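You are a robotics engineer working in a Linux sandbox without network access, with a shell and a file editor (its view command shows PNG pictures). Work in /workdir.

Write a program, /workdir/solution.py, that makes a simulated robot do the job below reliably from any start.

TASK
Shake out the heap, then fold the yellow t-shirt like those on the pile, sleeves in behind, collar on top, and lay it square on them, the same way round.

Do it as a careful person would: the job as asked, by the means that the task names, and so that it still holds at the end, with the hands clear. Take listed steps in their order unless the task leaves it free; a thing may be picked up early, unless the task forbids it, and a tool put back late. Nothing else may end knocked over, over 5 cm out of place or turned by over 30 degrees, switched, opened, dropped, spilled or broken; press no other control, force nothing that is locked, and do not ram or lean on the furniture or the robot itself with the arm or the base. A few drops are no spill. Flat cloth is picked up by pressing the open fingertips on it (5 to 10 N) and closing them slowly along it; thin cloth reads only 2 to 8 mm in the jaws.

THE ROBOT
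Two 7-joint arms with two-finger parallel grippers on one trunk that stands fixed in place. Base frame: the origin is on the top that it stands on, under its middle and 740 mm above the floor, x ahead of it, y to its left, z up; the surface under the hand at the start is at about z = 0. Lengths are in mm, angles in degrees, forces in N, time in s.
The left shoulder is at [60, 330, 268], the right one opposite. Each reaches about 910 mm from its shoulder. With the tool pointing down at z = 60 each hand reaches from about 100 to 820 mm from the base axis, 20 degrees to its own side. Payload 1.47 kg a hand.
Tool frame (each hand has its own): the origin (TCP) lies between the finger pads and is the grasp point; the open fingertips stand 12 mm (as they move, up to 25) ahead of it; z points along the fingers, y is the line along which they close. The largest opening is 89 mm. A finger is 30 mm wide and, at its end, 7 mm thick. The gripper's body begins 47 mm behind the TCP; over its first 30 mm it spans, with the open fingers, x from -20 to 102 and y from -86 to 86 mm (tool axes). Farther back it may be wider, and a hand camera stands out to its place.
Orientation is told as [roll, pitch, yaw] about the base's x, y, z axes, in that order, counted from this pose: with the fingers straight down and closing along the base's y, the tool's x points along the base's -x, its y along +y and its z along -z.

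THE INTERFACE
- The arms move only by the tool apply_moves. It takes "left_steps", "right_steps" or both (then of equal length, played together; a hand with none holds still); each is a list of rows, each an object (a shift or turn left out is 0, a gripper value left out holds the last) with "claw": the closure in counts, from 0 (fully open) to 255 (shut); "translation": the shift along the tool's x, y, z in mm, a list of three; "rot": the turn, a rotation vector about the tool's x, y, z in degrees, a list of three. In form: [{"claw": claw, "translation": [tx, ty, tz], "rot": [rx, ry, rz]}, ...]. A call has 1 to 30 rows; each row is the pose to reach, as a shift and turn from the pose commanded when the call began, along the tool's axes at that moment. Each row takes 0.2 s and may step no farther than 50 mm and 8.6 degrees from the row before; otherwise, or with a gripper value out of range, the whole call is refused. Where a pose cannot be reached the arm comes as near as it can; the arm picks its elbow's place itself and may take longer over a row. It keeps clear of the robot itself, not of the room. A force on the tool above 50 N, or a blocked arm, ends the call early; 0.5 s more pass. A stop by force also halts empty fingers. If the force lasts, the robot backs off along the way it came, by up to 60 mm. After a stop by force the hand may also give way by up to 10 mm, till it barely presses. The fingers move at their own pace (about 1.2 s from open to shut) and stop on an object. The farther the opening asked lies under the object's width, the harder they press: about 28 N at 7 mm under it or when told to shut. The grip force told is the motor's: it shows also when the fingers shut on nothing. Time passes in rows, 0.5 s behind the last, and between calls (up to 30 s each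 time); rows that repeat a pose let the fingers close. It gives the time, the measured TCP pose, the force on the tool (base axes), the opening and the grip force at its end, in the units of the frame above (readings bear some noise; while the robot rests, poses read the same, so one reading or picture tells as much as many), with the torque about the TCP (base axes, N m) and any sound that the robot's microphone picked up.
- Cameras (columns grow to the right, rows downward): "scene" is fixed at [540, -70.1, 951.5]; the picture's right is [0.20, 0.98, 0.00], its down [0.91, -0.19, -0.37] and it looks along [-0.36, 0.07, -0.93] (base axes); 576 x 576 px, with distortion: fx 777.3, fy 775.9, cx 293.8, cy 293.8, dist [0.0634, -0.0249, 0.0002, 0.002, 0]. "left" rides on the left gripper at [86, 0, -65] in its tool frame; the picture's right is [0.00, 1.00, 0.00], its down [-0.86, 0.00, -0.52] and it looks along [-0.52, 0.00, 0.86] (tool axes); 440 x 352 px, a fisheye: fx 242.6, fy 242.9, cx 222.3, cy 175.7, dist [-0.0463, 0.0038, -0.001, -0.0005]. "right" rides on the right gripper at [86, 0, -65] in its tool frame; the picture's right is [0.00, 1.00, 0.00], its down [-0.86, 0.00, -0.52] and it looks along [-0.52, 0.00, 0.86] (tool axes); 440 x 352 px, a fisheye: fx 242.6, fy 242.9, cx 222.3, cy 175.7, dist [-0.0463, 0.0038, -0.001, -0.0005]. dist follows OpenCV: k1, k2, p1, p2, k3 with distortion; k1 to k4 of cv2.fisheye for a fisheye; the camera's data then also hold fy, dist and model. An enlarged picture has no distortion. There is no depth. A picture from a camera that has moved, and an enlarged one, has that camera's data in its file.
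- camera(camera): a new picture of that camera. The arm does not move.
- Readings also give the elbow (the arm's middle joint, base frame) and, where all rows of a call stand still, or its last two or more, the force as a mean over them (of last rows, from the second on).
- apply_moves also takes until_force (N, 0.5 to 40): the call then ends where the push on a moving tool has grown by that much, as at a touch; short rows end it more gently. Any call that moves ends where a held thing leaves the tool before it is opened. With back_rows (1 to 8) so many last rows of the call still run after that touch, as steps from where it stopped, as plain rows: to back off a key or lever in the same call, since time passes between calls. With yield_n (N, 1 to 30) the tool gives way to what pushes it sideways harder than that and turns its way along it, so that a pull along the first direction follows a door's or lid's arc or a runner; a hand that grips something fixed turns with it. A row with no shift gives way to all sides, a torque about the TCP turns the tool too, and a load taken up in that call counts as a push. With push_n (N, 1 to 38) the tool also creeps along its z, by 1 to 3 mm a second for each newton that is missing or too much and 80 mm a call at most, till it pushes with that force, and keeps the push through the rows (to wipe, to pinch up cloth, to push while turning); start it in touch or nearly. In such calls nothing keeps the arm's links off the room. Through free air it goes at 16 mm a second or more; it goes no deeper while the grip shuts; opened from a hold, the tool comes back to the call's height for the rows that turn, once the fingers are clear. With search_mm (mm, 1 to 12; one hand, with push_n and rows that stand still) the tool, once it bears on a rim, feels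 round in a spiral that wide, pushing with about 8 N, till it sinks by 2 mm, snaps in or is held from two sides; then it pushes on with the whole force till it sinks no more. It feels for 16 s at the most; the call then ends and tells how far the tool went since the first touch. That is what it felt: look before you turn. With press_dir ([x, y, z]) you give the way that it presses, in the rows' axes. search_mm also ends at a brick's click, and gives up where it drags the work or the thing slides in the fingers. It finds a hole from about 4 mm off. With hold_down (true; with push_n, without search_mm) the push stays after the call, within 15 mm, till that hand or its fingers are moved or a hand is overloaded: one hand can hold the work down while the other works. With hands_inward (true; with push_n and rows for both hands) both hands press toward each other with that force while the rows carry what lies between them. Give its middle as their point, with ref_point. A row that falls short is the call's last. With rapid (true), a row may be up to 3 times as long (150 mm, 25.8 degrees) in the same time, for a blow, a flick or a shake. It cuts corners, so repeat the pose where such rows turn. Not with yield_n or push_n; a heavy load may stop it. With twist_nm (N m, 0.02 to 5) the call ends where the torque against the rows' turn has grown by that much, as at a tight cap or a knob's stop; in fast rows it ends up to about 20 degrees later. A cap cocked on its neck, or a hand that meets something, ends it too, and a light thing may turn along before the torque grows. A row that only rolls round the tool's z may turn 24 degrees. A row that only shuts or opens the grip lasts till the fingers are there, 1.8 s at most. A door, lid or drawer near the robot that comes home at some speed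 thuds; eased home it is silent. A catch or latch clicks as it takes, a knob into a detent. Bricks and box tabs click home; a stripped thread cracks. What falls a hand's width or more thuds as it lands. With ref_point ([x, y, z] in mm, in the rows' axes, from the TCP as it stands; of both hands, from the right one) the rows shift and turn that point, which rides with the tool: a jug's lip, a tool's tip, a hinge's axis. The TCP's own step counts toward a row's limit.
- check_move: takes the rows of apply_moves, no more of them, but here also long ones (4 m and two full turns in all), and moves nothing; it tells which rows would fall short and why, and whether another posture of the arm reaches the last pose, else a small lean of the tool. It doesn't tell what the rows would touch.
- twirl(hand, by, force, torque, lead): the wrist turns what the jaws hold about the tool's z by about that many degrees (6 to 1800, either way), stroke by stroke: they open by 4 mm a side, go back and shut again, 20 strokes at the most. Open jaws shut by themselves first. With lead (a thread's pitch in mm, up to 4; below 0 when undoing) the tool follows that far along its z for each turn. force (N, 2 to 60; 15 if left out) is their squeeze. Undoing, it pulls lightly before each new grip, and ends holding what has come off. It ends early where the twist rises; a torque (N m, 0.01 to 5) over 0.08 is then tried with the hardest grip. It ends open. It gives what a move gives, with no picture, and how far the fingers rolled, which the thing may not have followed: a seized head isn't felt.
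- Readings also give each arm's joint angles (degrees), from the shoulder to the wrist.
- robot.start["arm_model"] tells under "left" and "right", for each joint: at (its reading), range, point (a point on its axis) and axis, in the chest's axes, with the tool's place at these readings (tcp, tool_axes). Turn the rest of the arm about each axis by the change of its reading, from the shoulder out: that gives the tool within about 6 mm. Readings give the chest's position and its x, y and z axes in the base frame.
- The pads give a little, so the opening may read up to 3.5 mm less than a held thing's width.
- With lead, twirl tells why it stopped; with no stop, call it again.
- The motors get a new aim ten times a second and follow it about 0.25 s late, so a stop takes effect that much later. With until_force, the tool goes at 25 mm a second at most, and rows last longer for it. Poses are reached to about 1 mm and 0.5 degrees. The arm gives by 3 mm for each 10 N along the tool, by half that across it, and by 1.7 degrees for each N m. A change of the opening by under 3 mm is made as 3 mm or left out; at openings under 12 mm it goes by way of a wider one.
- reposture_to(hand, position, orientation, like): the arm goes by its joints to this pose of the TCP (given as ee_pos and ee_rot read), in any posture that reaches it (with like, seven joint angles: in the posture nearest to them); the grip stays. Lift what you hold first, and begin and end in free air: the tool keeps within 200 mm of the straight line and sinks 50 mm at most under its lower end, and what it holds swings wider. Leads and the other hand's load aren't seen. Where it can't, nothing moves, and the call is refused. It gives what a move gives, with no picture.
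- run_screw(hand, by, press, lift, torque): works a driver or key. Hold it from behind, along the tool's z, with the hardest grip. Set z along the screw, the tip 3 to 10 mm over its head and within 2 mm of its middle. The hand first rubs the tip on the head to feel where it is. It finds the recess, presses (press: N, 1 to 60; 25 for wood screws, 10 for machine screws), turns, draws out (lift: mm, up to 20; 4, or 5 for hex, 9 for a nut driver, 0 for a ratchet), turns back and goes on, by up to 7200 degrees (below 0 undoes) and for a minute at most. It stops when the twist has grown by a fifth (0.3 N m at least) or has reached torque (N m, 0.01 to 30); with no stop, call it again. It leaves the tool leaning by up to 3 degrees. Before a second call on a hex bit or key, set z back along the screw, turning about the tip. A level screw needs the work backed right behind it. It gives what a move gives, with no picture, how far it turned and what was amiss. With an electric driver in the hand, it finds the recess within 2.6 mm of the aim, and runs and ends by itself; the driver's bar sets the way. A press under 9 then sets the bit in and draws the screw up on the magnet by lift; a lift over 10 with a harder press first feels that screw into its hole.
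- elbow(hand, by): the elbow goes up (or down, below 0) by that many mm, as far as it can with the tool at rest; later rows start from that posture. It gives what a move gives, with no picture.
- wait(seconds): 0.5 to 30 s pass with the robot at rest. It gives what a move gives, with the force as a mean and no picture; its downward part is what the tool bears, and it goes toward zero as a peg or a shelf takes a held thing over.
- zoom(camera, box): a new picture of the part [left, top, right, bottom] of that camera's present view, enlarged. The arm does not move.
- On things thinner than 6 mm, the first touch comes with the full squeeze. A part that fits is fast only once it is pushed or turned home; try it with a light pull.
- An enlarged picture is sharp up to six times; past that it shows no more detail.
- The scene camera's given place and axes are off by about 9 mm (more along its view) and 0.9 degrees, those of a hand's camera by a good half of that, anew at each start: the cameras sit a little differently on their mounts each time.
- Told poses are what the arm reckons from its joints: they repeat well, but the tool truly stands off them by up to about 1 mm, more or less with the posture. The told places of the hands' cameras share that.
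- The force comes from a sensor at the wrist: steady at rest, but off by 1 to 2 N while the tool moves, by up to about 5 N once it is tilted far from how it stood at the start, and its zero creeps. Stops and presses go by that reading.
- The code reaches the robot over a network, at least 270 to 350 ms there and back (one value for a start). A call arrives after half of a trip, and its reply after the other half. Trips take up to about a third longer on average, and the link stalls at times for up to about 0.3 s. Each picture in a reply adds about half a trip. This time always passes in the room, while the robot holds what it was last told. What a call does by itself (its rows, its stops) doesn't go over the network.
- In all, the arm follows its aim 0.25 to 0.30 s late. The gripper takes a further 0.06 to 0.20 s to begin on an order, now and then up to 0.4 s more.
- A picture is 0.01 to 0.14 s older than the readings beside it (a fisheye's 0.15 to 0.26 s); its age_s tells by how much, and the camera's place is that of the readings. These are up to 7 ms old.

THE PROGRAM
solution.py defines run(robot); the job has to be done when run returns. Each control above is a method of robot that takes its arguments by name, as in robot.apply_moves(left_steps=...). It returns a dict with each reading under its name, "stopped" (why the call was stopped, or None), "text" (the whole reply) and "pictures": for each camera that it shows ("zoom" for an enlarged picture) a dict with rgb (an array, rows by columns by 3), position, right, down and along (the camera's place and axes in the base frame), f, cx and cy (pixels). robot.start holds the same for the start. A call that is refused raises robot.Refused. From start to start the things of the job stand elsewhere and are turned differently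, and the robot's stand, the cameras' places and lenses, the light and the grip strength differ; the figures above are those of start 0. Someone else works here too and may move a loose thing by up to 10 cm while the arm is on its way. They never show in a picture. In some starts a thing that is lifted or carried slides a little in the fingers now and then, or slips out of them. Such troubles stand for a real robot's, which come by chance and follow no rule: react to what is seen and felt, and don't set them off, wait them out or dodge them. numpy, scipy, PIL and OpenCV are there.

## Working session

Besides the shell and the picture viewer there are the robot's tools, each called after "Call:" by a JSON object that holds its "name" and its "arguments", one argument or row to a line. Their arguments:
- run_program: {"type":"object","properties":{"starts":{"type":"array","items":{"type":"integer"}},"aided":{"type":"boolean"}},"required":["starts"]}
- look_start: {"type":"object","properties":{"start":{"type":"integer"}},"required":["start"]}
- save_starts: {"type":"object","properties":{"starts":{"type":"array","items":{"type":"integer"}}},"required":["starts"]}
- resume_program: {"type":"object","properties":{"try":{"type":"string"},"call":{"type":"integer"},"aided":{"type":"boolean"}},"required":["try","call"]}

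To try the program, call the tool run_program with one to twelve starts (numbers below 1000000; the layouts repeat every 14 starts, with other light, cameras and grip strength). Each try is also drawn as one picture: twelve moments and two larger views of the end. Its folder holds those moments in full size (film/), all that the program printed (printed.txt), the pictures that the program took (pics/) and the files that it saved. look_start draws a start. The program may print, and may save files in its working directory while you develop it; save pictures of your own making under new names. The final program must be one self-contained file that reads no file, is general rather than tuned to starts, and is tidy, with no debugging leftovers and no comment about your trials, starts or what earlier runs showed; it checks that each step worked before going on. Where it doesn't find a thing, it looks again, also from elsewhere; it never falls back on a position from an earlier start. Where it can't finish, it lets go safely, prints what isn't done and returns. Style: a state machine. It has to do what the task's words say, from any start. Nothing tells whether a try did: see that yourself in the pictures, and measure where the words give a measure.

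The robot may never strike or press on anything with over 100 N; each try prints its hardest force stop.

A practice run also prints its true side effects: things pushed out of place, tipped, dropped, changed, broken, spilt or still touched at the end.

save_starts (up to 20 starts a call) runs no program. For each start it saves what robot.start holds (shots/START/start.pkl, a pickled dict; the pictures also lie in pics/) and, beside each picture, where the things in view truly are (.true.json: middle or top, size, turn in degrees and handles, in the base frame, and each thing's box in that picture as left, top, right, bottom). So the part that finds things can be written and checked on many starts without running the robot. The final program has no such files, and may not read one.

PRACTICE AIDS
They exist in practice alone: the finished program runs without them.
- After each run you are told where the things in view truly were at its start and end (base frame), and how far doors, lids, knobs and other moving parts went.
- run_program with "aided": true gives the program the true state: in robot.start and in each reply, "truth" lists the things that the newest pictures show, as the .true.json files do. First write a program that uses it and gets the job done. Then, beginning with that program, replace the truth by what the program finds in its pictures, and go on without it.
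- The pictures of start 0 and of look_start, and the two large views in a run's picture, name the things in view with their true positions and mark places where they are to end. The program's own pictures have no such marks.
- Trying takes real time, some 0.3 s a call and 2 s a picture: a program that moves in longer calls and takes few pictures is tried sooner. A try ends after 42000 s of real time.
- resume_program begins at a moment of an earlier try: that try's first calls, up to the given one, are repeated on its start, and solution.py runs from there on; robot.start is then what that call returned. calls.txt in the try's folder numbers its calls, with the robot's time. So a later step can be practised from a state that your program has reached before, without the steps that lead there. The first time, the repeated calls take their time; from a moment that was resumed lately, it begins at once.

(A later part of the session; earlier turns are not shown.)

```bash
        ang,E,pc,pw,hc=s.L; j=s.spy.job; st=s.spy.state; im=np.zeros((1400,1700,3),np.uint8); im[:]=(35,60,35)
        def poly(P,c): cv2.fillPoly(im,[np.round(np.c_[800-np.array(P)[:,1],900-np.array(P)[:,0]]).astype(np.int32)],c)
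        rect=lambda a,b,c,d:[(a,c),(b,c),(b,d),(a,d)]
        poly(rect(E-700,E,-900,800),(90,125,150)); poly(rect(E-480,E-30,pc[1]+415,pc[1]+990),(65,100,70))
        for k in range(9): poly(rect(E-455+50*k,E-453+50*k,pc[1]+440,pc[1]+965),(110,140,110)); poly(rect(E-455,E-55,pc[1]+440+50*k,pc[1]+442+50*k),(110,140,110))
        C=j.middle or 0; x0=j.fold_line or 0; Y=(170,125,35); last=[x for x in s.done if x not in('assess','survey','let_go')]
        if st!='assess' and st not in s.done[-1:]: pass
        prev=s.prev if st=='assess' else None
        if st=='spread': sg=1 if j.arms.jaws['left']==0 else -1; poly([(E-170,C+240*sg),(E-110,C-100*sg),(E-190,C-220*sg),(E-240,C-100*sg)],Y)
        elif st=='hang_by_hem': poly(np.clip(SHIRT,[200,-999],999)+[E-445-19,C],Y)
        elif prev=='spread': poly((np.array([(0,177),(0,-177),(-260,-177),(-300,-230),(-330,-170),(-330,170),(-300,230),(-260,177)])@Rotation.from_euler('z',12,degrees=True).as_matrix()[:2,:2])+[E-85,C],Y)
        elif prev=='lay_and_fold_near_side':
            poly(np.clip(SHIRT[:,::-1],[-101,-999],999)+[x0+101,C-215],Y)
            if s.flip: poly(rect(x0+80,x0+125,C+80,C+125),(150,50,40)); s.flip=False
        elif prev=='fold_far_side': poly(np.clip(SHIRT[:,::-1],[-101,-999],[101,999])+[x0+101,C-215],Y)
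        elif prev=='fold_in_half': poly(rect(x0,x0+202,C+10,C+250),Y)
        elif st in('assess','survey'): poly(HEAP+hc,Y)
        _,_,tip,R=s.B.arm[camera].chain(s.j[camera][None]); R=R[0]; pos=tip[0]+R@[86,0,-90]; ax=np.array([R@[0,1,0],R@[-.856,0,-.517],R@[-.517,0,.856]])
        K=np.array([[197.5,0,225],[0,197.5,291],[0,0,1]]); Hm=lambda z:K@ax@np.c_[[0,-1,0],[-1,0,0],np.array([900,800,z])-pos]
        out=cv2.warpPerspective(im,Hm(0),(440,440)); im[:]=0; w=heading(pw); poly([np.array(pc)+a*w+b*leftward(w) for a,b in rect(-114,114,-101,101)],(130,50,40)); poly([np.array(pc)+a*w+b*leftward(w) for a,b in rect(60,64,-40,40)],(80,30,25))
        top=cv2.warpPerspective(im,Hm(40),(440,440)); out=np.where(top[...,:1]>60,top,out); F=s.B.frame; s.t+=.5
        return {**s.read(),'pictures':{'zoom':dict(rgb=out,position=F.T@pos,right=F.T@ax[0],down=F.T@ax[1],along=F.T@ax[2],f=197.5,cx=225,cy=291)}}
    prev=None
if __name__=='__main__':
    os.makedirs('/tmp/mock',exist_ok=True); os.chdir('/tmp/mock')
    for kv in sys.argv[2:]: k,v=kv.split('='); globals()[k]=eval(v)
    for S in sys.argv[1].split(','):
        m=Mock(int(S.rstrip('f')),S.endswith('f')); t=time.time(); out=sys.stdout; sys.stdout=open(f'/tmp/mock/log{S}.txt','w')
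        Spy.__setattr__=lambda s,k,v:(setattr(m,'prev',s.__dict__.get('state')) if k=='state' else None,object.__setattr__(s,k,v))[0]
        MOST_STEPS=16; run(m); sys.stdout.close(); sys.stdout=out; L=open(f'/tmp/mock/log{S}.txt').read().split('\n')
        print(S,f'cpu {time.time()-t:.0f} sim {m.t:.0f}',' '.join(l[3:9] for l in L if l.startswith('==') and 'assess' not in l),'|',L[-2][:150]); print('    ',{k[:8]:v for k,v in m.lean.items()})
E
cat > build.sh <<'E'
#!/bin/bash
# build.sh final | build.sh dev [extra.py]
cd /workdir
if [ "$1" = final ]; then cat src/p?_*.py > solution.py; else cat src/p?_*.py dev/hook.py $2 > solution.py; fi
E
chmod +x build.sh; ./build.sh dev; python3 dev/mock.py 3; cat /tmp/mock/log3.txt | cut -c1-230 | head -90
```

```text
3 cpu 17 sim 197 survey spread hang_b lay_an fold_f fold_i carry inspec | The shirt lies folded on the pile.
     {'survey': [99, 99, 27, 27, 15], 'assess': [30, 21, 30, 15, 22], 'spread': [99, 24, 22, 22, 24], 'hang_by_': [20, 45, 19, 14, 17], 'lay_and_': [99, 19, 33, 22, 17], 'fold_far': [99, 37, 45, 13, 9], 'fold_in_': [17, 29, 46, 25, 16], 'carry': [59, 99, 24, 13, 35], 'inspect': [99, 99, 44, 0, 14]}
== survey
   #1 t=3 [0] repos l [390, 27, 335] F[0, 0, 0] o88.0 r [500, -380, 365] F[0, 0, 0] o88.0 
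   #2 t=6 [0] repos l [314, 0, 444] F[0, 0, 0] o88.0 r [500, -380, 365] F[0, 0, 0] o88.0 
   #3 t=7.0 [0] apply l [314, 0, 447] F[0, 0, 0] o88.0 r [500, -380, 365] F[0, 0, 0] o88.0 
   #6 t=10.9 [0] apply l [354, 108, 357] F[0, 0, 0] o88.0 r [473, -346, 355] F[0, 0, 0] o88.0 
   #8 t=16.0 [1] apply l [354, 66, 286] F[0, 0, 0] o88.0 r [473, -346, 355] F[0, 0, 0] o88.0 
   #10 t=19.4 [1] apply l [474, 394, 355] F[0, 0, 0] o88.0 r [351, -12, 407] F[0, 0, 0] o88.0 
   #12 t=23.1 [1] apply l [474, 394, 355] F[0, 0, 0] o88.0 r [348, -7, 326] F[0, 0, 0] o88.0 
   #14 t=26.1 [5] apply l [474, 394, 355] F[0, 0, 0] o88.0 r [321, -333, 365] F[0, 0, 0] o88.8 
   #15 pic v01_survey None
   edge 503 mid 24 pile [ 281.2 -332.7] 203 229 [-1.  0.] {'left': array([-0. ,  0. , -0. ,  0.1,  0.1, -0.1]), 'right': array([-0. ,  0. , -0. ,  0.2, -0.1,  0.1])}
== assess
   #16 t=29.4 [5] apply l [287, 34, 467] F[0, 0, 0] o88.8 r [473, -346, 355] F[0, 0, 0] o88.8 
   #17 pic v02_assess None
   shape 26133 [369.8 -76.4] [163.7 210. ] fill 0.76 print 0 [0.26, 0.26, 0.31, 0.41]
   cross w -37 len -5349 skew 89.7 rough 24/5000/4948 near 253 ang 4.3
== spread
   #18 t=31.0 [5] apply l [287, 34, 467] F[0, 0, 0] o88.8 r [473, -390, 355] F[0, 0, 0] o88.8 
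   #19 t=37.1 [5] apply l [267, -65, 25] F[0, 0, 0] o3.0 r [473, -390, 355] F[0, 0, 0] o88.8 
   #20 t=43.1 [5] apply l [334, 264, 145] F[0, 0, 0] o3.0 r [473, -390, 355] F[0, 0, 0] o88.8 
   #21 t=45.6 [5] apply l [334, 264, 145] F[0, 0, 0] o3.0 r [287, -106, 427] F[0, 0, 0] o88.8 
   #22 pic v03_spread None
   #23 t=50.7 [6] apply l [334, 264, 145] F[0, 0, 0] o3.0 r [314, -171, 25] F[0, 0, 0] o3.0 
   #24 t=54.0 [6] apply l [444, 174, 505] F[0, 0, 0] o3.0 r [443, -126, 505] F[0, 0, 0] o3.0 
   #25 t=56.8 [6] apply l [444, 254, 505] F[0, 0, 0] o3.0 r [443, -206, 505] F[0, 0, 0] o3.0 touch
   #26 t=59.3 [6] apply l [444, 248, 505] F[0, 0, 0] o3.0 r [443, -200, 505] F[0, 0, 0] o3.0 
   #27 t=64.7 [7] apply l [177, 241, 55] F[0, 0, 0] o3.0 r [177, -196, 57] F[0, 0, 0] o3.0 
   #28 t=67.0 [7] apply l [177, 245, 175] F[0, 0, 0] o34.47529411764705 r [180, -200, 177] F[0, 0, 0] o34.47529411764705 
== assess
   #29 t=70.6 [7] apply l [287, 34, 467] F[0, 0, 0] o88.8 r [473, -346, 355] F[0, 0, 0] o88.8 
   #30 t=73.6 [7] repos l [287, 34, 464] F[0, 0, 0] o88.8 r [473, -346, 355] F[0, 0, 0] o88.8 
   #31 pic v04_assess None
   shape 117660 [257.6  60.5] [449.5 329.4] fill 0.79 print 0 [0.2, 0.21, 0.27, 0.28]
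   cross w 325 len 408 skew 4.6 rough 8/1/30 near 78 ang -11.3
== hang_by_hem
   #32 t=79.2 [9] apply l [428, 178, 25] F[0, 0, 0] o3.0 r [365, -117, 25] F[0, 0, 0] o3.0 
   #33 t=82.4 [9] apply l [444, 177, 515] F[0, 0, 0] o3.0 r [443, -129, 515] F[0, 0, 0] o3.0 
   #34 t=84.9 [9] apply l [444, 177, 515] F[0, 0, 0] o3.0 r [443, -129, 515] F[0, 0, 0] o3.0 
   #35 t=90.3 [10] apply l [170, 177, 155] F[0, 0, 0] o3.0 r [177, -128, 157] F[0, 0, 0] o3.0 
   #36 t=92.6 [10] apply l [170, 177, 275] F[0, 0, 0] o34.47529411764705 r [177, -128, 157] F[0, 0, 0] o3.0 
   #37 t=94.6 [10] apply l [287, 64, 467] F[0, 0, 0] o88.8 r [177, -128, 157] F[0, 0, 0] o3.0 
   #38 pic v05_hang_by_hem None
   #39 t=100.4 [11] apply l [427, -169, 25] F[0, 0, 0] o3.0 r [177, -128, 157] F[0, 0, 0] o3.0 
   #40 t=104.4 [11] apply l [444, 194, 505] F[0, 0, 0] o3.0 r [443, -146, 465] F[0, 0, 0] o3.0 
== lay_and_fold_near_side
   #41 t=106.1 [11] apply l [444, 223, 505] F[0, 0, 0] o3.0 r [443, -175, 465] F[0, 0, 0] o3.0 touch
   #42 t=108.5 [11] apply l [444, 219, 505] F[0, 0, 0] o3.0 r [443, -171, 465] F[0, 0, 0] o3.0 
   #43 t=115.4 [12] apply l [241, 219, 36] F[0, 0, 0] o3.0 r [200, -171, 36] F[0, 0, 0] o3.0 
   #44 t=117.6 [12] apply l [257, 219, 157] F[0, 0, 0] o34.47529411764705 r [216, -171, 157] F[0, 0, 0] o34.47529411764705 
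== assess
   #45 t=120.9 [12] apply l [287, 34, 467] F[0, 0, 0] o88.8 r [473, -346, 355] F[0, 0, 0] o88.8 
   #46 t=123.9 [12] repos l [287, 34, 464] F[0, 0, 0] o88.8 r [473, -346, 355] F[0, 0, 0] o88.8 
   #47 pic v06_assess None
   shape 129340 [330.   43.2] [357.  460.5] fill 0.79 print 0 [0.25, 0.27, 0.27, 0.36]
   cross w 273 len 461 skew 0.1 rough 1/0/0 near 153 ang 0.1
== fold_far_side
   #48 t=130.0 [13] apply l [441, 197, 25] F[0, 0, 0] o3.0 r [401, -168, 25] F[0, 0, 0] o3.0 
   #49 t=132.9 [13] apply l [278, 197, 37] F[0, 0, 0] o3.0 r [315, -168, 37] F[0, 0, 0] o3.0 
   #50 t=135.1 [13] apply l [259, 197, 157] F[0, 0, 0] o34.47529411764705 r [299, -168, 157] F[0, 0, 0] o34.47529411764705 
== assess
   #51 t=138.4 [13] apply l [287, 34, 467] F[0, 0, 0] o88.8 r [473, -346, 355] F[0, 0, 0] o88.8 
   #52 pic v07_assess None
   shape 90696 [251.2  43.2] [199.5 460.5] fill 0.99 print 0 [0.27, 0.28, 0.37, 0.37]
   cross w 199 len 460 skew 0.6 rough 0/1/1 near 151 ang 0.0
== fold_in_half
   #53 t=143.3 [15] apply l [203, -129, 218] F[0, 0, 0] o42.484705882352934 r [362, -224, 190] F[0, 0, 0] o42.484705882352934 
   #54 t=147.8 [15] apply l [174, -162, 27] F[0, 0, 0] o3.0 r [327, -162, 26] F[0, 0, 0] o3.0 
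   #55 t=152.8 [15] apply l [188, 224, 47] F[0, 0, 0] o3.0 r [333, 220, 47] F[0, 0, 0] o3.0 
   #56 t=155.2 [16] apply l [181, 240, 166] F[0, 0, 0] o34.47529411764705 r [329, 240, 166] F[0, 0, 0] o34.47529411764705 
== assess
   #57 t=160.9 [16] apply l [287, 34, 467] F[0, 0, 0] o88.8 r [473, -346, 355] F[0, 0, 0] o88.8 
   #58 t=163.9 [16] repos l [287, 34, 464] F[0, 0, 0] o88.8 r [473, -346, 355] F[0, 0, 0] o88.8 
   #59 pic v08_assess None
   shape 46990 [251.2 154.2] [238.5 199.5] fill 0.99 print 0 [0.27, 0.27, 0.27, 0.27]
   cross w 198 len 240 skew 0.9 rough 1/1/0 near 151 ang -0.9
== carry
   #60 t=167.2 [16] apply l [474, 394, 355] F[0, 0, 0] o88.8 r [321, -333, 365] F[0, 0, 0] o88.8 
   #61 pic v09_carry None
   #62 t=172.2 [17] apply l [474, 394, 355] F[0, 0, 0] o88.8 r [269, -53, 192] F[0, 0, 0] o50.14588235294117 
   #63 t=176.6 [17] apply l [474, 394, 355] F[0, 0, 0] o88.8 r [251, 65, 25] F[0, 0, 0] o3.0 
   #64 t=181.1 [17] apply l [474, 394, 355] F[0, 0, 0] o88.8 r [238, 143, 309] F[0, 0, 0] o3.0 
   #65 t=185.5 [17] apply l [474, 394, 355] F[0, 0, 0] o88.8 r [174, -330, 305] F[0, 0, 0] o3.0 
   #66 pic v10_carry None
   #67 t=190.5 [17] apply l [474, 394, 355] F[0, 0, 0] o88.8 r [388, -336, 68] F[0, 0, 0] o3.0 
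   #68 t=192.9 [17] apply l [474, 394, 355] F[0, 0, 0] o88.8 r [401, -336, 192] F[0, 0, 0] o34.47529411764705 
== inspect
   #69 t=196.2 [17] apply l [474, 394, 355] F[0, 0, 0] o88.8 r [321, -333, 365] F[0, 0, 0] o88.8 
   #70 pic v11_inspect None
The shirt lies folded on the pile.
```

```bash
cd /workdir; ls; ls dev src runs | head -100; wc -l src/*.py dev/*.py; cat build.sh
```

```text
__pycache__
build.sh
dev
pics
runs
shots
solution.py
src
start0
dev:
e1.py
e2.py
e3.py
e4.py
e5.py
e6.py
e7.py
e8.py
geo.py
hook.py
kin0.py
lib0.py
lib1.py
lib2.py
mock.py
mont.py
tv.py

runs:
002_start1
003_start4
004_start4
005_start1
006_start10
006_start12
006_start3
006_start4
007_start7
007_start8
008_start10
008_start13
008_start17
008_start18
008_start24
008_start3
008_start31
008_start32
008_start38
008_start4
008_start6
008_start9
009_start0
009_start4
010_start0
010_start1
010_start10
010_start11
010_start12
010_start18
010_start24
010_start3
010_start32
010_start6
010_start7
010_start8

src:
p0_head.py
p1_motion.py
p2_vision.py
p3_task.py
   41 src/p0_head.py
  332 src/p1_motion.py
  261 src/p2_vision.py
  547 src/p3_task.py
   22 dev/e1.py
   20 dev/e2.py
   27 dev/e3.py
   38 dev/e4.py
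   16 dev/e5.py
   58 dev/e6.py
   16 dev/e7.py
   24 dev/e8.py
   29 dev/geo.py
   57 dev/hook.py
   12 dev/kin0.py
   66 dev/lib0.py
   90 dev/lib1.py
   43 dev/lib2.py
   75 dev/mock.py
   18 dev/mont.py
    6 dev/tv.py
 1798 total
#!/bin/bash
# build.sh final | build.sh dev [extra.py]
cd /workdir
if [ "$1" = final ]; then cat src/p?_*.py > solution.py; else cat src/p?_*.py dev/hook.py $2 > solution.py; fi
```

```bash
cd /workdir; cat src/p0_head.py src/p1_motion.py
```

```text
"""Shake out the yellow t-shirt, fold it like those on the pile and lay it on them.

Lengths are in mm and angles in degrees. Work is done in the table's frame: the base frame turned
about z so that x points straight at the table's far edge.
"""
import itertools
from dataclasses import dataclass, field

import cv2
import numpy as np
from scipy.spatial.transform import Rotation

HANDS = ("left", "right")
SIDE = {"left": 1, "right": -1}
OTHER = {"left": "right", "right": "left"}


def unit(v):
    return np.asarray(v, float) / (np.linalg.norm(v) + 1e-9)


def bearing(v):
    return float(np.degrees(np.arctan2(v[1], v[0])))


def heading(angle):
    return np.array([np.cos(np.radians(angle)), np.sin(np.radians(angle))])


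def leftward(v):
    return np.array([-v[1], v[0]])


def nearest(angle, to, period=360):
    """The angle that equals `angle` up to whole periods and lies nearest to `to`."""
    return to + (angle - to + period / 2) % period - period / 2


class Setback(Exception):
    """A step did not work; the scene has to be looked at anew."""


# ---------------------------------------------------------------------------------------------
# Arms: a model that foresees postures and clearances, and the moves built on it.
# A pose is [x, y, z, lean x, lean y, yaw]: where the fingertips are and which way they point.

TOOL_DOWN = np.diag([-1.0, 1.0, -1.0])
FINGER = 25.0           # fingertips ahead of the TCP
FINGER_CORNER = 11.0    # half the width of a fingertip
ELBOW_RANGE = (42, 178)
WANTED_GAP = 22.0
HAND_BALLS = np.array([  # x, y, z from the fingertips in tool axes, and radius
    [0, 0, -272, 48], [0, 0, -210, 42], [0, 0, -155, 42], [0, 28, -112, 38], [0, -28, -112, 38],
    [88, 0, -97, 24], [52, 0, -125, 14], [0, 44, -62, 24], [0, -44, -62, 24], [0, 0, -24, 26]], float)
BALL_RADII = np.r_[62, 62, 58, 58, 55, 55, 56, 56, 50, 48, 48, 48, 48, HAND_BALLS[:, 3]]
STAND, UPPER_ARM, HAND = 4, 6, 13    # where these parts end or begin among the balls
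MAST_BALLS = np.array([[0, 0, 15, 56], [8, 0, 62, 46]]
                      + [[-5 - 0.07 * h, 0, 100 + h, 30] for h in range(0, 650, 50)], float)
LEAN_GRID = np.array([(a, b) for a in range(-40, 41, 8) for b in range(-40, 41, 8)
                      if np.hypot(a, b) <= 42], float)


def tool_axes(poses):
    poses = np.atleast_2d(poses)
    zero = np.zeros(len(poses))
    lean = Rotation.from_rotvec(np.c_[poses[:, 4], -poses[:, 3], zero], degrees=True)
    yaw = Rotation.from_rotvec(np.c_[zero, zero, poses[:, 5]], degrees=True)
    return (lean * yaw).as_matrix() @ TOOL_DOWN


def tcp_of(pose):
    """The TCP that brings the lowest corner of the fingertips to the pose's height."""
    axes = tool_axes(pose)[0]
    return pose[:3] - FINGER * axes[:, 2] + [0, 0, FINGER_CORNER * abs(axes[2, 0])]


def gaps(centres, radii, other_centres, other_radii):
    """Smallest gap between each set of balls and each of the other sets."""
    a = centres.reshape(-1, 3).astype(np.float32)
    b = other_centres.reshape(-1, 3).astype(np.float32)
    square = (a * a).sum(1)[:, None] + (b * b).sum(1) - 2 * a @ b.T
    apart = np.sqrt(np.maximum(square, 0)).reshape(len(centres), len(radii), len(other_centres), -1)
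    return ((apart - other_radii.astype(np.float32)).min(3) - radii[:, None]).min(1)


class Arm:
    """Kinematics of one arm, for many postures at once."""

    def __init__(self, model, chest, frame):
        self.zero = np.array(model["at"], float)
        self.limits = np.array(model["range"], float)
        self.limits[3] = ELBOW_RANGE
        self.points = (np.array(model["point"]) + chest) @ frame.T
        self.axes = np.array([unit(a) for a in model["axis"]]) @ frame.T
        self.tool = frame @ np.array(model["tool_axes"]).T
        self.tip = frame @ (np.array(model["tcp"]) + chest) + FINGER * self.tool[:, 2]
        self.skews = np.array([np.cross(np.eye(3), a) for a in self.axes])
        self.shoulder = self.points[0]

    def chain(self, joints):
        turn = np.radians(joints - self.zero)[:, :, None, None]
        steps = np.eye(3) + np.sin(turn) * self.skews + (1 - np.cos(turn)) * (self.skews @ self.skews)
        rot = np.broadcast_to(np.eye(3), (len(joints), 3, 3))
        place, last = np.zeros((len(joints), 3)), np.zeros(3)
        points, axes = [], []
        for i in range(7):
            place = place + rot @ (self.points[i] - last)
            last = self.points[i]
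            points.append(place)
            axes.append(rot @ self.axes[i])
            rot = rot @ steps[:, i]
        return np.stack(points, 1), np.stack(axes, 1), place + rot @ (self.tip - last), rot @ self.tool

    def follow(self, joints, start, goals, pieces=4):
        """The postures in which straight moves to the goal poses end, and by how far they miss."""
        joints = np.tile(joints, (len(goals), 1))
        for share in [*np.linspace(0, 1, pieces + 1)[1:], 1, 1]:
            poses = start + share * (goals - start)
            points, axes, tip, tool = self.chain(joints)
            twist = np.cross(tool, tool_axes(poses), axis=1).sum(2) / 2
            error = np.c_[(poses[:, :3] - tip) / 300, twist]
            jacobian = np.concatenate([np.cross(axes, tip[:, None] - points) / 300, axes], 2)
            gram = jacobian.transpose(0, 2, 1) @ jacobian + 2e-3 * np.eye(6)
            joints = joints + np.degrees(jacobian @ np.linalg.solve(gram, error[..., None]))[..., 0]
        return joints, 300 * np.linalg.norm(error, axis=1)

    def upright(self, pose):
        """The posture with the elbow on top that reaches a pose."""
        azimuth = bearing(pose[:2] - self.shoulder[:2])
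        joints = np.array([0.0, 0, 0, 110, 0, 70, 0])
        joints[0] = self.axes[0, 2] * (azimuth - bearing(self.chain(joints[None])[2][0] - self.shoulder))
        seed = np.r_[self.chain(joints[None])[2][0], 0, 0, azimuth + 180]
        return self.follow(joints, seed, pose[None], 12)[0][0]

    def balls(self, joints):
        points, axes, tip, tool = self.chain(joints)
        shoulder, bend, elbow, wrist = (points[:, i] for i in (0, 2, 3, 4))
        forearm = ((wrist - elbow) * axes[:, 4]).sum(1)[:, None] * axes[:, 4]
        arm = [shoulder * [1, 1, 0.2], shoulder * [1, 1, 0.55],
               shoulder + 48 * axes[:, 1], shoulder - 48 * axes[:, 1],
               0.62 * shoulder + 0.38 * bend, 0.3 * shoulder + 0.7 * bend,
               elbow + 35 * axes[:, 3], elbow - 35 * axes[:, 3],
               wrist - 0.75 * forearm, wrist - 0.5 * forearm, wrist - 0.25 * forearm,
               wrist + 28 * axes[:, 5], wrist - 28 * axes[:, 5]]
        hand = tip[:, None] + HAND_BALLS[:, :3] @ tool.transpose(0, 2, 1)
        return np.concatenate([np.stack(arm, 1), hand], 1)


@dataclass
class Aim:
    """Where one hand is to go. The lean is only a wish; without one the hand keeps its lean."""
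    xy: object
    z: float
    yaw: float
    lean: object = (0, 0)
    level: bool = False     # both fingertips have to stay equally high


@dataclass
class Leg:
    """A straight stretch of motion of one or both hands."""
    aims: dict = field(default_factory=dict)
    jaws: dict = field(default_factory=dict)    # openings
    pace: float = 46                            # mm a row
    rest: int = 0                               # rows to stay at the end


@dataclass
class Plan:
    poses: dict
    joints: dict
    stations: list = field(default_factory=list)    # (leg, the poses along it)
    cost: float = 0.0
    worst: float = np.inf                           # least clearance, or less if out of reach

    @property
    def safe(self):
        return self.worst > -4


class Arms:
    """Plans and plays the moves of both arms."""

    def __init__(self, robot):
        self.robot = robot
        self.reading = robot.start
        self.jaws = {hand: 89.0 for hand in HANDS}
        self.set_room(0.0, None, None)

    def set_room(self, angle, edge, pile):
        """Turn the frame to the table; its far edge and the pile bound the free room."""
        start = self.robot.start
        self.frame = Rotation.from_euler("z", -angle, degrees=True).as_matrix()
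        self.arm = {h: Arm(start["arm_model"][h], np.array(start["chest position"]), self.frame)
                    for h in HANDS}
        self.mast = MAST_BALLS[:, :3] @ self.frame.T
        self.edge, self.pile = edge, pile
        self.pose = {h: self.measured(h) for h in HANDS}

    def joints(self, hand):
        return np.array(self.reading[hand + "_joint angles"], float)

    def opening(self, hand):
        return self.reading[hand + "_opening"]

    def measured(self, hand, yaw_near=None):
        rot = Rotation.from_euler("xyz", self.reading[hand + "_ee_rot"], degrees=True).as_matrix()
        axes = self.frame @ rot @ TOOL_DOWN
        tip = self.frame @ self.reading[hand + "_ee_pos"] + FINGER * axes[:, 2]
        tip[2] -= FINGER_CORNER * abs(axes[2, 0])
        lean = unit(axes[:2, 2]) * np.degrees(np.arctan2(np.hypot(*axes[:2, 2]), -axes[2, 2]))
        spin = TOOL_DOWN @ tool_axes(np.r_[tip, lean, 0])[0].T @ axes @ TOOL_DOWN
        if yaw_near is None:
            yaw_near = self.easy_yaw(hand, tip) + SIDE[hand] * self.joints(hand)[6]
        return np.r_[tip, lean, nearest(bearing(spin[:, 0]), yaw_near)]

    def easy_yaw(self, hand, xy):
        """The yaw at which the wrist is in the middle of its range."""
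        return bearing(np.asarray(xy)[:2] - self.arm[hand].shoulder[:2]) + 180

    def yaws(self, hand, xy, closing):
        """The two yaws at which the fingers close along a direction."""
        first = nearest(bearing(closing) - 90, self.easy_yaw(hand, xy), 180)
        return first, nearest(first + 180, self.easy_yaw(hand, xy))

    def room_gap(self, balls):
        """Clearance of each posture from the table, the things on it, the wall and its own stand."""
        moving, radii = balls[:, STAND:], BALL_RADII[STAND:]
        gap = gaps(moving, radii, self.mast[None], MAST_BALLS[:, 3])[:, 0]
        own = np.linalg.norm(balls[:, HAND:, None] - balls[:, None, :UPPER_ARM], axis=3)
        gap = np.minimum(gap, (own - BALL_RADII[HAND:, None] - BALL_RADII[:UPPER_ARM]).min((1, 2)) + 8)
        above = moving[..., 2] - radii
        above[:, -1] = np.inf
        gap = np.minimum(gap, above.min(1) + 8)
        if self.pile is not None:
            beyond = self.pile[1] - moving[..., 1] + radii
            behind = moving[..., 0] - radii - (self.edge - 700)
            low = np.maximum(150 - beyond, above - 120)
            tall = np.maximum(380 - beyond, above - 500)
            back = np.maximum.reduce([200 - beyond, above - 320, behind - 300])
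            gap = np.minimum(gap, np.minimum.reduce([behind, low, tall, back]).min(1))
        return gap

    def _choices(self, hand, plan, aim):
        """Candidate poses for a hand's next station with their postures, balls, costs and margins."""
        arm, pose, joints = self.arm[hand], plan.poses[hand], plan.joints[hand]
        if aim is None or aim.lean is None:
            leans = wish = pose[None, 3:5]
        elif aim.level:
            wish = np.array(aim.lean, float)
            leans = np.arange(-40, 41, 4.0)[:, None] * heading(aim.yaw)
        else:
            wish = np.array(aim.lean, float)
            leans = LEAN_GRID + (wish + 4) % 8 - 4
        goals = np.tile(pose if aim is None else [*aim.xy, aim.z, 0, 0, aim.yaw], (len(leans), 1))
        goals = np.c_[goals[:, :3], leans, goals[:, 5]]
        postures, miss = arm.follow(joints, pose, goals)
        balls = arm.balls(postures)
        if aim is None:
            return goals, postures, balls, np.zeros(1), np.full(1, np.inf)
        slack = np.minimum(postures - arm.limits[:, 0], arm.limits[:, 1] - postures).min(1)
        margin = np.minimum.reduce([self.room_gap(balls), 4 * slack, 30 - 5 * miss])
        cost = (((leans - wish) / 20) ** 2 + ((leans - pose[3:5]) / 30) ** 2).sum(1)
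        cost += (((postures - joints) / 80) ** 2).sum(1) + (np.maximum(WANTED_GAP - margin, 0) / 7) ** 2
        return goals, postures, balls, cost, margin

    def plan(self, legs, spacing=90):
        """Choose the leans along some legs so that the arms reach and stay clear."""
        plan = Plan(dict(self.pose), {h: self.joints(h) for h in HANDS})
        for leg in legs:
            start = dict(plan.poses)
            shifts = {h: np.r_[a.xy, a.z, a.yaw] - start[h][[0, 1, 2, 5]] for h, a in leg.aims.items()}
            pieces = max([1] + [round(np.linalg.norm(s * [1, 1, 1, 2]) / spacing) for s in shifts.values()])
            poses = []
            for share in np.arange(1, pieces + 1) / pieces:
                aims = {}
                for h, a in leg.aims.items():
                    x, y, z, yaw = start[h][[0, 1, 2, 5]] + share * shifts[h]
                    lean = None if a.lean is None else start[h][3:5] * (1 - share) + np.multiply(a.lean, share)
                    aims[h] = Aim((x, y), z, yaw, lean, a.level and share == 1)
                left, right = (self._choices(h, plan, aims.get(h)) for h in HANDS)
                between = gaps(left[2], BALL_RADII, right[2], BALL_RADII)
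                cost = left[3][:, None] + right[3] + (np.maximum(WANTED_GAP - between, 0) / 7) ** 2
                i, j = np.unravel_index(cost.argmin(), cost.shape)
                plan.poses = {"left": left[0][i], "right": right[0][j]}
                plan.joints = {"left": left[1][i], "right": right[1][j]}
                plan.cost += cost[i, j]
                plan.worst = min(plan.worst, between[i, j], left[4][i], right[4][j])
                poses.append(plan.poses)
            plan.stations.append((leg, poses))
        return plan

    def best(self, options, legs_of):
        """The option whose legs are the easiest for the arms, or None if none is safe."""
        plans = [(self.plan(legs_of(option), 150), option) for option in options]
        plans = [(plan.cost, i) for i, (plan, _) in enumerate(plans) if plan.safe]
        return options[min(plans)[1]] if plans else None

    def move(self, legs, **stops):
        plan = self.plan(legs)
        if not plan.safe:
            raise Setback("a move is out of reach or too tight")
        hands = [h for h in HANDS if any(h in leg.aims or h in leg.jaws for leg in legs)]
        rows, last = [], self.pose
        turn_limit = 22 if stops.get("rapid") else 7.8
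        for leg, stations in plan.stations:
            line = [last] + stations
            lengths = [max(max(np.linalg.norm(tcp_of(b[h]) - tcp_of(a[h])) / leg.pace,
                               np.linalg.norm(b[h][3:] - a[h][3:]) / turn_limit, 1e-3) for h in hands)
                       for a, b in zip(line, stations)]
            marks = np.r_[0, np.cumsum(lengths)]
            count = max(1, int(np.ceil(marks[-1] - 0.01)))
            for mark in np.r_[np.linspace(0, marks[-1], count + 1)[1:], [marks[-1]] * leg.rest]:
                poses = {h: np.array([np.interp(mark, marks, values)
                                      for values in zip(*(p[h] for p in line))]) for h in hands}
                rows.append((poses, leg.jaws))
            last = stations[-1]
        size = int(np.ceil(len(rows) / np.ceil(len(rows) / 30)))
        for first in range(0, len(rows), size):
            if self._play(rows[first:first + size], stops):
                return True
        return False

    def _play(self, rows, stops):
        """Send one call's rows; tells whether it ended at the force asked for."""
        steps = {}
        for hand in rows[0][0]:
            axes, tcp = tool_axes(self.pose[hand])[0], tcp_of(self.pose[hand])
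            steps[hand + "_steps"] = []
            for poses, jaws in rows:
                turn = Rotation.from_matrix(axes.T @ tool_axes(poses[hand])[0])
                row = {"translation": (axes.T @ (tcp_of(poses[hand]) - tcp)).tolist(),
                       "rot": turn.as_rotvec(degrees=True).tolist()}
                if hand in jaws:
                    self.jaws[hand] = jaws[hand]
                    row["claw"] = int(round(np.interp(jaws[hand], [0, 8.1, 88.8], [255, 230, 0])))
                steps[hand + "_steps"].append(row)
        self.reading = self.robot.apply_moves(**steps, **stops)
        stopped, short = self.reading["stopped"], False
        for hand, goal in rows[-1][0].items():
            pose = self.measured(hand, goal[5])
            missed = np.linalg.norm((pose - goal) * [1, 1, 0.4, 2, 2, 2]) > 10
            self.pose[hand] = self.measured(hand) if missed else pose if stopped else goal
            short |= missed
        if stopped and "until_force" in stops and "left the tool" not in stopped:
            return True
        if stopped or short:
            raise Setback(stopped or "an arm fell short")
        return False

    def swing_gap(self, hand, posture, other_posture):
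        """The least clearance while an arm goes to a posture by its joints."""
        way = self.arm[hand].balls(np.linspace(self.joints(hand), posture, 12))
        other = self.arm[OTHER[hand]].balls(other_posture[None])
        return min(gaps(way, BALL_RADII, other, BALL_RADII)[1:].min(), self.room_gap(way)[1:].min() + 10)

    def settle(self, hand, pose):
        """Bring an empty hand to a pose by its joints, with the elbow on top, unless it stands so."""
        posture = self.arm[hand].upright(pose)
        if np.abs(posture - self.joints(hand)).max() < 12:
            return True
        if self.swing_gap(hand, posture, self.joints(OTHER[hand])) < 0:
            return False
        rot = Rotation.from_matrix(self.frame.T @ tool_axes(pose)[0] @ TOOL_DOWN)
        try:
            self.reading = self.robot.reposture_to(
                hand=hand, position=(self.frame.T @ tcp_of(pose)).tolist(),
                orientation=rot.as_euler("xyz", degrees=True).tolist(), like=posture.tolist())
        except self.robot.Refused:
            return False
        self.pose[hand] = self.measured(hand)
        return not self.reading["stopped"]
```

```bash
cd /workdir; cat src/p2_vision.py
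```

```text
# ---------------------------------------------------------------------------------------------
# Seeing: pictures are redrawn as maps of a level plane, and shapes are measured on these.

MAP_CORNER = np.array([660.0, 560.0])   # x and y of a map's first pixel
MAP_SIZE = (960, 540)
PIXEL = 1.5
PILE_TOP = 40.0


def to_pixels(xy):
    return ((MAP_CORNER - np.asarray(xy)) / PIXEL)[..., ::-1]


def to_plane(pixels):
    return MAP_CORNER - np.asarray(pixels, float)[..., ::-1] * PIXEL


def disc(radius):
    size = 2 * int(radius / PIXEL) + 1
    return cv2.getStructuringElement(cv2.MORPH_ELLIPSE, (size, size))


def plane_to_picture(picture, frame, height):
    """The homography from a map's pixels to those of an enlarged picture."""
    axes = np.array([picture["right"], picture["down"], picture["along"]]) @ frame.T
    lens = np.array([[picture["f"], 0, picture["cx"]], [0, picture["f"], picture["cy"]], [0, 0, 1]])
    corner = np.r_[MAP_CORNER, height] - frame @ picture["position"]
    return lens @ axes @ np.c_[[0, -PIXEL, 0], [-PIXEL, 0, 0], corner]


def remounted(picture, error):
    """A picture's camera data set right by the turn and shift of the camera on its mount."""
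    axes = np.array([picture["right"], picture["down"], picture["along"]])
    right, down, along = Rotation.from_rotvec(error[:3], degrees=True).as_matrix() @ axes
    return {**picture, "right": right, "down": down, "along": along,
            "position": picture["position"] + error[3:] @ axes}


class View:
    """An enlarged picture as a map of the plane at some height."""

    def __init__(self, picture, frame, height):
        self.rgb = cv2.warpPerspective(
            np.ascontiguousarray(picture["rgb"]), plane_to_picture(picture, frame, height), MAP_SIZE,
            flags=cv2.INTER_LINEAR | cv2.WARP_INVERSE_MAP)
        self.hue, self.colour, self.light = cv2.split(
            cv2.cvtColor(cv2.GaussianBlur(self.rgb, (3, 3), 0), cv2.COLOR_RGB2HSV))

    def tinted(self, low, high, colour):
        hue = (self.hue.astype(int) - low) % 180 <= high - low
        return (hue & (self.colour > colour) & (self.light > 22)).astype(np.uint8)

    def shapes(self, mask):
        mask = cv2.morphologyEx(mask, cv2.MORPH_CLOSE, disc(3))
        mask = cv2.morphologyEx(mask, cv2.MORPH_OPEN, disc(3))
        contours = cv2.findContours(mask, cv2.RETR_EXTERNAL, cv2.CHAIN_APPROX_NONE)[0]
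        contours = [c for c in contours if cv2.contourArea(c) * PIXEL ** 2 > 6000]
        return sorted((Shape(c) for c in contours), key=lambda s: -s.area)

    def shirt(self):
        return next(iter(self.shapes(self.tinted(11, 32, 135))), None)

    def pile(self):
        """The red shape that is most like a folded shirt."""
        for shape in self.shapes(self.tinted(-12, 9, 105)):
            if 170 < shape.size.min() and shape.size.max() < 300 and shape.fill > 0.8:
                return shape
        return None

    def print_area(self, shape):
        """How much of the red print on the shirt's front shows within a shape."""
        return float((self.tinted(-12, 9, 105) & cv2.erode(shape.mask, disc(9))).sum()) * PIXEL ** 2

    def collar_way(self, shape):
        """The way from a folded shirt's middle to the side with the collar's seams, and how clearly."""
        light = np.log(self.light + 8.0)
        seams = np.maximum(cv2.GaussianBlur(light, (0, 0), 4) - cv2.GaussianBlur(light, (0, 0), 1.2), 0)
        inner = np.argwhere(cv2.erode(shape.mask, disc(16)))
        offsets, values = to_plane(inner[:, ::-1]) - shape.centre, seams[tuple(inner.T)]
        ways = [heading(shape.angle + turn) for turn in (0, 90, 180, 270)]
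        scores = [np.mean(values[(offsets @ w > 35) & (np.abs(offsets @ leftward(w)) < 45)] ** 2) for w in ways]
        order = np.argsort(scores)
        return ways[order[-1]], scores[order[-1]] / scores[order[-2]]


def far_edge(views):
    """Bearing and distance of the line at which the blue top ends over the green floor."""
    points, normals = [], []
    for view in views:
        blue = cv2.GaussianBlur(view.tinted(88, 125, 35).astype(np.float32), (0, 0), 2.5)
        green = cv2.GaussianBlur(view.tinted(36, 87, 35).astype(np.float32), (0, 0), 2.5)
        at = np.nonzero((np.abs(blue - green) < 0.25) & (blue + green > 0.7))
        points.append(to_plane(np.c_[at[1], at[0]]))
        normals.append(np.stack([slope[at] for slope in np.gradient(blue - green)], 1))
    points, normals = np.vstack(points), np.vstack(normals)
    normals /= np.linalg.norm(normals, axis=1, keepdims=True) + 1e-9
    best = np.zeros(len(points), bool)
    for angle in np.arange(-65, 65.5, 1.0):
        distance = points @ heading(angle)
        facing = (normals @ heading(angle) > 0.9) & (distance > 250)
        if facing.any():
            counts = np.convolve(np.bincount((distance[facing] / 4).astype(int)), np.ones(3), "same")
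            on_line = facing & (np.abs(distance - 4 * counts.argmax() - 2) < 6)
            best = on_line if on_line.sum() > best.sum() else best
    if best.sum() < 150:
        return None
    dx, dy, x, y = cv2.fitLine(points[best].astype(np.float32), cv2.DIST_HUBER, 0, 0.01, 0.01).ravel()
    angle = nearest(bearing((dx, dy)) - 90, 0, 180)
    return angle, float(np.array([x, y]) @ heading(angle))


def mount_errors(shots, frame, edge):
    """How each hand's camera sits on its mount: the errors with which all maps of the table agree."""
    spread = np.array([0.6, 0.6, 0.6, 4.0, 4.0, 4.0])
    ahead = to_plane(np.c_[np.zeros(MAP_SIZE[1]), np.arange(MAP_SIZE[1])])[:, :1]
    errors = {hand: np.zeros(6) for hand in HANDS}

    def marks(picture, blur):
        """Where the top is blue and where it bears light lines, and where it is bare enough to tell."""
        view = View(picture, frame, 0)
        blue, green = view.tinted(86, 115, 45), view.tinted(36, 85, 30)
        blue &= view.light > 0.6 * np.median(view.light[blue > 0])
        bare = cv2.erode(cv2.morphologyEx(blue | green, cv2.MORPH_CLOSE, disc(3)), disc(6))
        bare = (bare * (ahead > 75) * (ahead < edge + 40)).astype(np.float32)
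        light = np.log(view.light + np.float32(8))
        lines = np.clip(8 * (light - cv2.medianBlur(light, 5)), 0, 1) * (ahead < edge - 12)
        layers = np.dstack([blue * bare, lines * bare, bare]).astype(np.float32)
        layers = cv2.GaussianBlur(layers, (0, 0), blur / PIXEL)
        return layers[..., :2] / (layers[..., 2:] + 1e-4), layers[..., 2] > 0.7

    for blur in (14, 14, 8, 8, 4, 4, 2.5, 2.5, 2.5):
        step = max(2, int(blur / PIXEL / 1.5))
        rows, columns = np.mgrid[0:MAP_SIZE[1]:step, 0:MAP_SIZE[0]:step]
        pixels = np.stack([columns, rows], -1).astype(float)
        maps = []
        for hand, raw in shots:
            picture = remounted(raw, errors[hand])
            values, seen = marks(picture, blur)
            down, across = (slope[::step, ::step] for slope in np.gradient(values, axis=(0, 1)))
            back = np.linalg.inv(plane_to_picture(picture, frame, 0))
            change = np.zeros(rows.shape + (2, 12), np.float32)
            for k, nudge in enumerate(np.diag(spread)):
                moved = back @ plane_to_picture(remounted(raw, errors[hand] + nudge), frame, 0)
                flow = cv2.perspectiveTransform(pixels, moved) - pixels
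                change[..., 6 * HANDS.index(hand) + k] = across * flow[..., :1] + down * flow[..., 1:]
            maps.append((values[::step, ::step], seen[::step, ::step], change))
        slopes, misfits = [], []
        for (values, seen, change), (values2, seen2, change2) in itertools.combinations(maps, 2):
            both = seen & seen2
            slopes.append((change[both] - change2[both]).reshape(-1, 12))
            misfits.append((values[both] - values2[both]).ravel())
        slopes, misfits = np.vstack(slopes), np.concatenate(misfits)
        weighted = slopes.T * (4 / (1 + (misfits / 0.25) ** 2))
        now = np.concatenate([errors[hand] / spread for hand in HANDS])
        now -= np.linalg.solve(weighted @ slopes + np.eye(12), weighted @ misfits + now)
        errors = {"left": now[:6] * spread, "right": now[6:] * spread}
    return errors


@dataclass
class Tip:
    index: int      # of its point in the outline
    xy: object
    way: object     # where it points
    cover: float    # the cloth's share of a disc round it


class Shape:
    """The outline of a piece of cloth."""

    def __init__(self, contour):
        self.mask = cv2.drawContours(np.zeros(MAP_SIZE[::-1], np.uint8), [contour], -1, 1, -1)
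        self.pixels = contour[:, 0]
        self.points = to_plane(self.pixels)
        self.area = cv2.contourArea(contour) * PIXEL ** 2
        centre, size, self.angle = cv2.minAreaRect(self.points.astype(np.float32))
        self.centre, self.size = np.array(centre), np.array(size)
        self.fill = self.area / self.size.prod()

    def tips(self, radius=50):
        """The corners and points that stand out, the sharpest first."""
        kernel = disc(radius).astype(np.float32)
        cover = cv2.filter2D(self.mask.astype(np.float32), -1, kernel / kernel.sum())
        cover = cover[self.pixels[:, 1], self.pixels[:, 0]]
        cloth = to_plane(np.argwhere(self.mask)[:, ::-1])
        tips = []
        for i in np.argsort(cover):
            if cover[i] > 0.42:
                break
            if all(np.linalg.norm(self.points[i] - tip.xy) > radius for tip in tips):
                near = cloth[np.linalg.norm(cloth - self.points[i], axis=1) < radius]
                tips.append(Tip(i, self.points[i], unit(self.points[i] - near.mean(0)), cover[i]))
        return tips

    def reach(self, way, across):
        """How far the outline goes one way, at some offsets to the left of that way."""
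        depth, offset = self.points @ way, self.points @ leftward(way)
        return np.array([depth[np.abs(offset - a) < 2].max(initial=-1e4) for a in np.atleast_1d(across)])

    def side(self, way, start, end):
        """The straight line fitted to the outline's side that faces one way, between two points."""
        across = np.linspace(start @ leftward(way), end @ leftward(way), 24)
        depth = self.reach(way, across)
        slope, level = np.polyfit(across, depth, 1)
        normal = unit(way - slope * leftward(way))
        return Line(normal, level * (normal @ way), np.abs(depth - slope * across - level).max())

    def hem(self, width):
        """The two square corners at the ends of a straight side about so long, each with its sides."""
        corners = sorted((t for t in self.tips() if 0.19 < t.cover < 0.34), key=lambda t: t.index)
        found = []
        for a, b in itertools.combinations(corners, 2):
            along, span = unit(b.xy - a.xy), np.linalg.norm(b.xy - a.xy)
            out = leftward(along) * np.sign(leftward(along) @ (a.way + b.way))
            if abs(span / width - 1) > 0.12 or min(a.way @ unit(out - along), b.way @ unit(out + along)) < 0.9:
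                continue
            between = self.points[a.index:b.index]
            around = np.vstack([self.points[b.index:], self.points[:a.index]])
            bow = min(np.abs((part - a.xy) @ out).max() for part in (between, around))
            if bow < 22:
                found.append((bow + 100 * abs(span / width - 1), a.xy, b.xy, out))
        return min(found, key=lambda f: f[0])[1:] if found else None


@dataclass
class Line:
    normal: object
    level: float
    rough: float = 0.0      # the outline's largest distance from it

    def shifted(self, by):
        return Line(self.normal, self.level + by)

    def beyond(self, xy):
        return np.asarray(xy) @ self.normal - self.level

    def meet(self, other):
        return np.linalg.solve([self.normal, other.normal], [self.level, other.level])


class Crosswise:
    """A shirt that lies along the table's edge with its hem to the right and a straight near side."""

    def __init__(self, shape):
        self.shape = shape
        low, high = shape.points[:, 1].min(), shape.points[:, 1].max()
        self.near = shape.side(np.array([-1.0, 0]), np.array([0, low + 50]), np.array([0, high - 80]))
        self.out = -self.near.normal
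        self.axis = leftward(self.out)
        first, last = (shape.points @ self.axis).min(), (shape.points @ self.axis).max()
        self.far = shape.side(self.out, self.axis * (first + 45), self.axis * (first + 240))
        self.width = -float(self.far.beyond(self.near.meet(Line(self.axis, first + 140))))
        base = -self.near.level
        self.hem = shape.side(-self.axis, self.out * (base + 25), self.out * (base + self.width - 25))
        self.length = last + self.hem.meet(self.near.shifted(-self.width / 2)) @ -self.axis
        self.top = last
        self.skew = max(abs(bearing([line.normal @ way, line.normal @ leftward(way)]))
                        for line, way in ((self.far, self.out), (self.hem, -self.axis)))
        self.rough = max(self.near.rough, self.far.rough, self.hem.rough)
```

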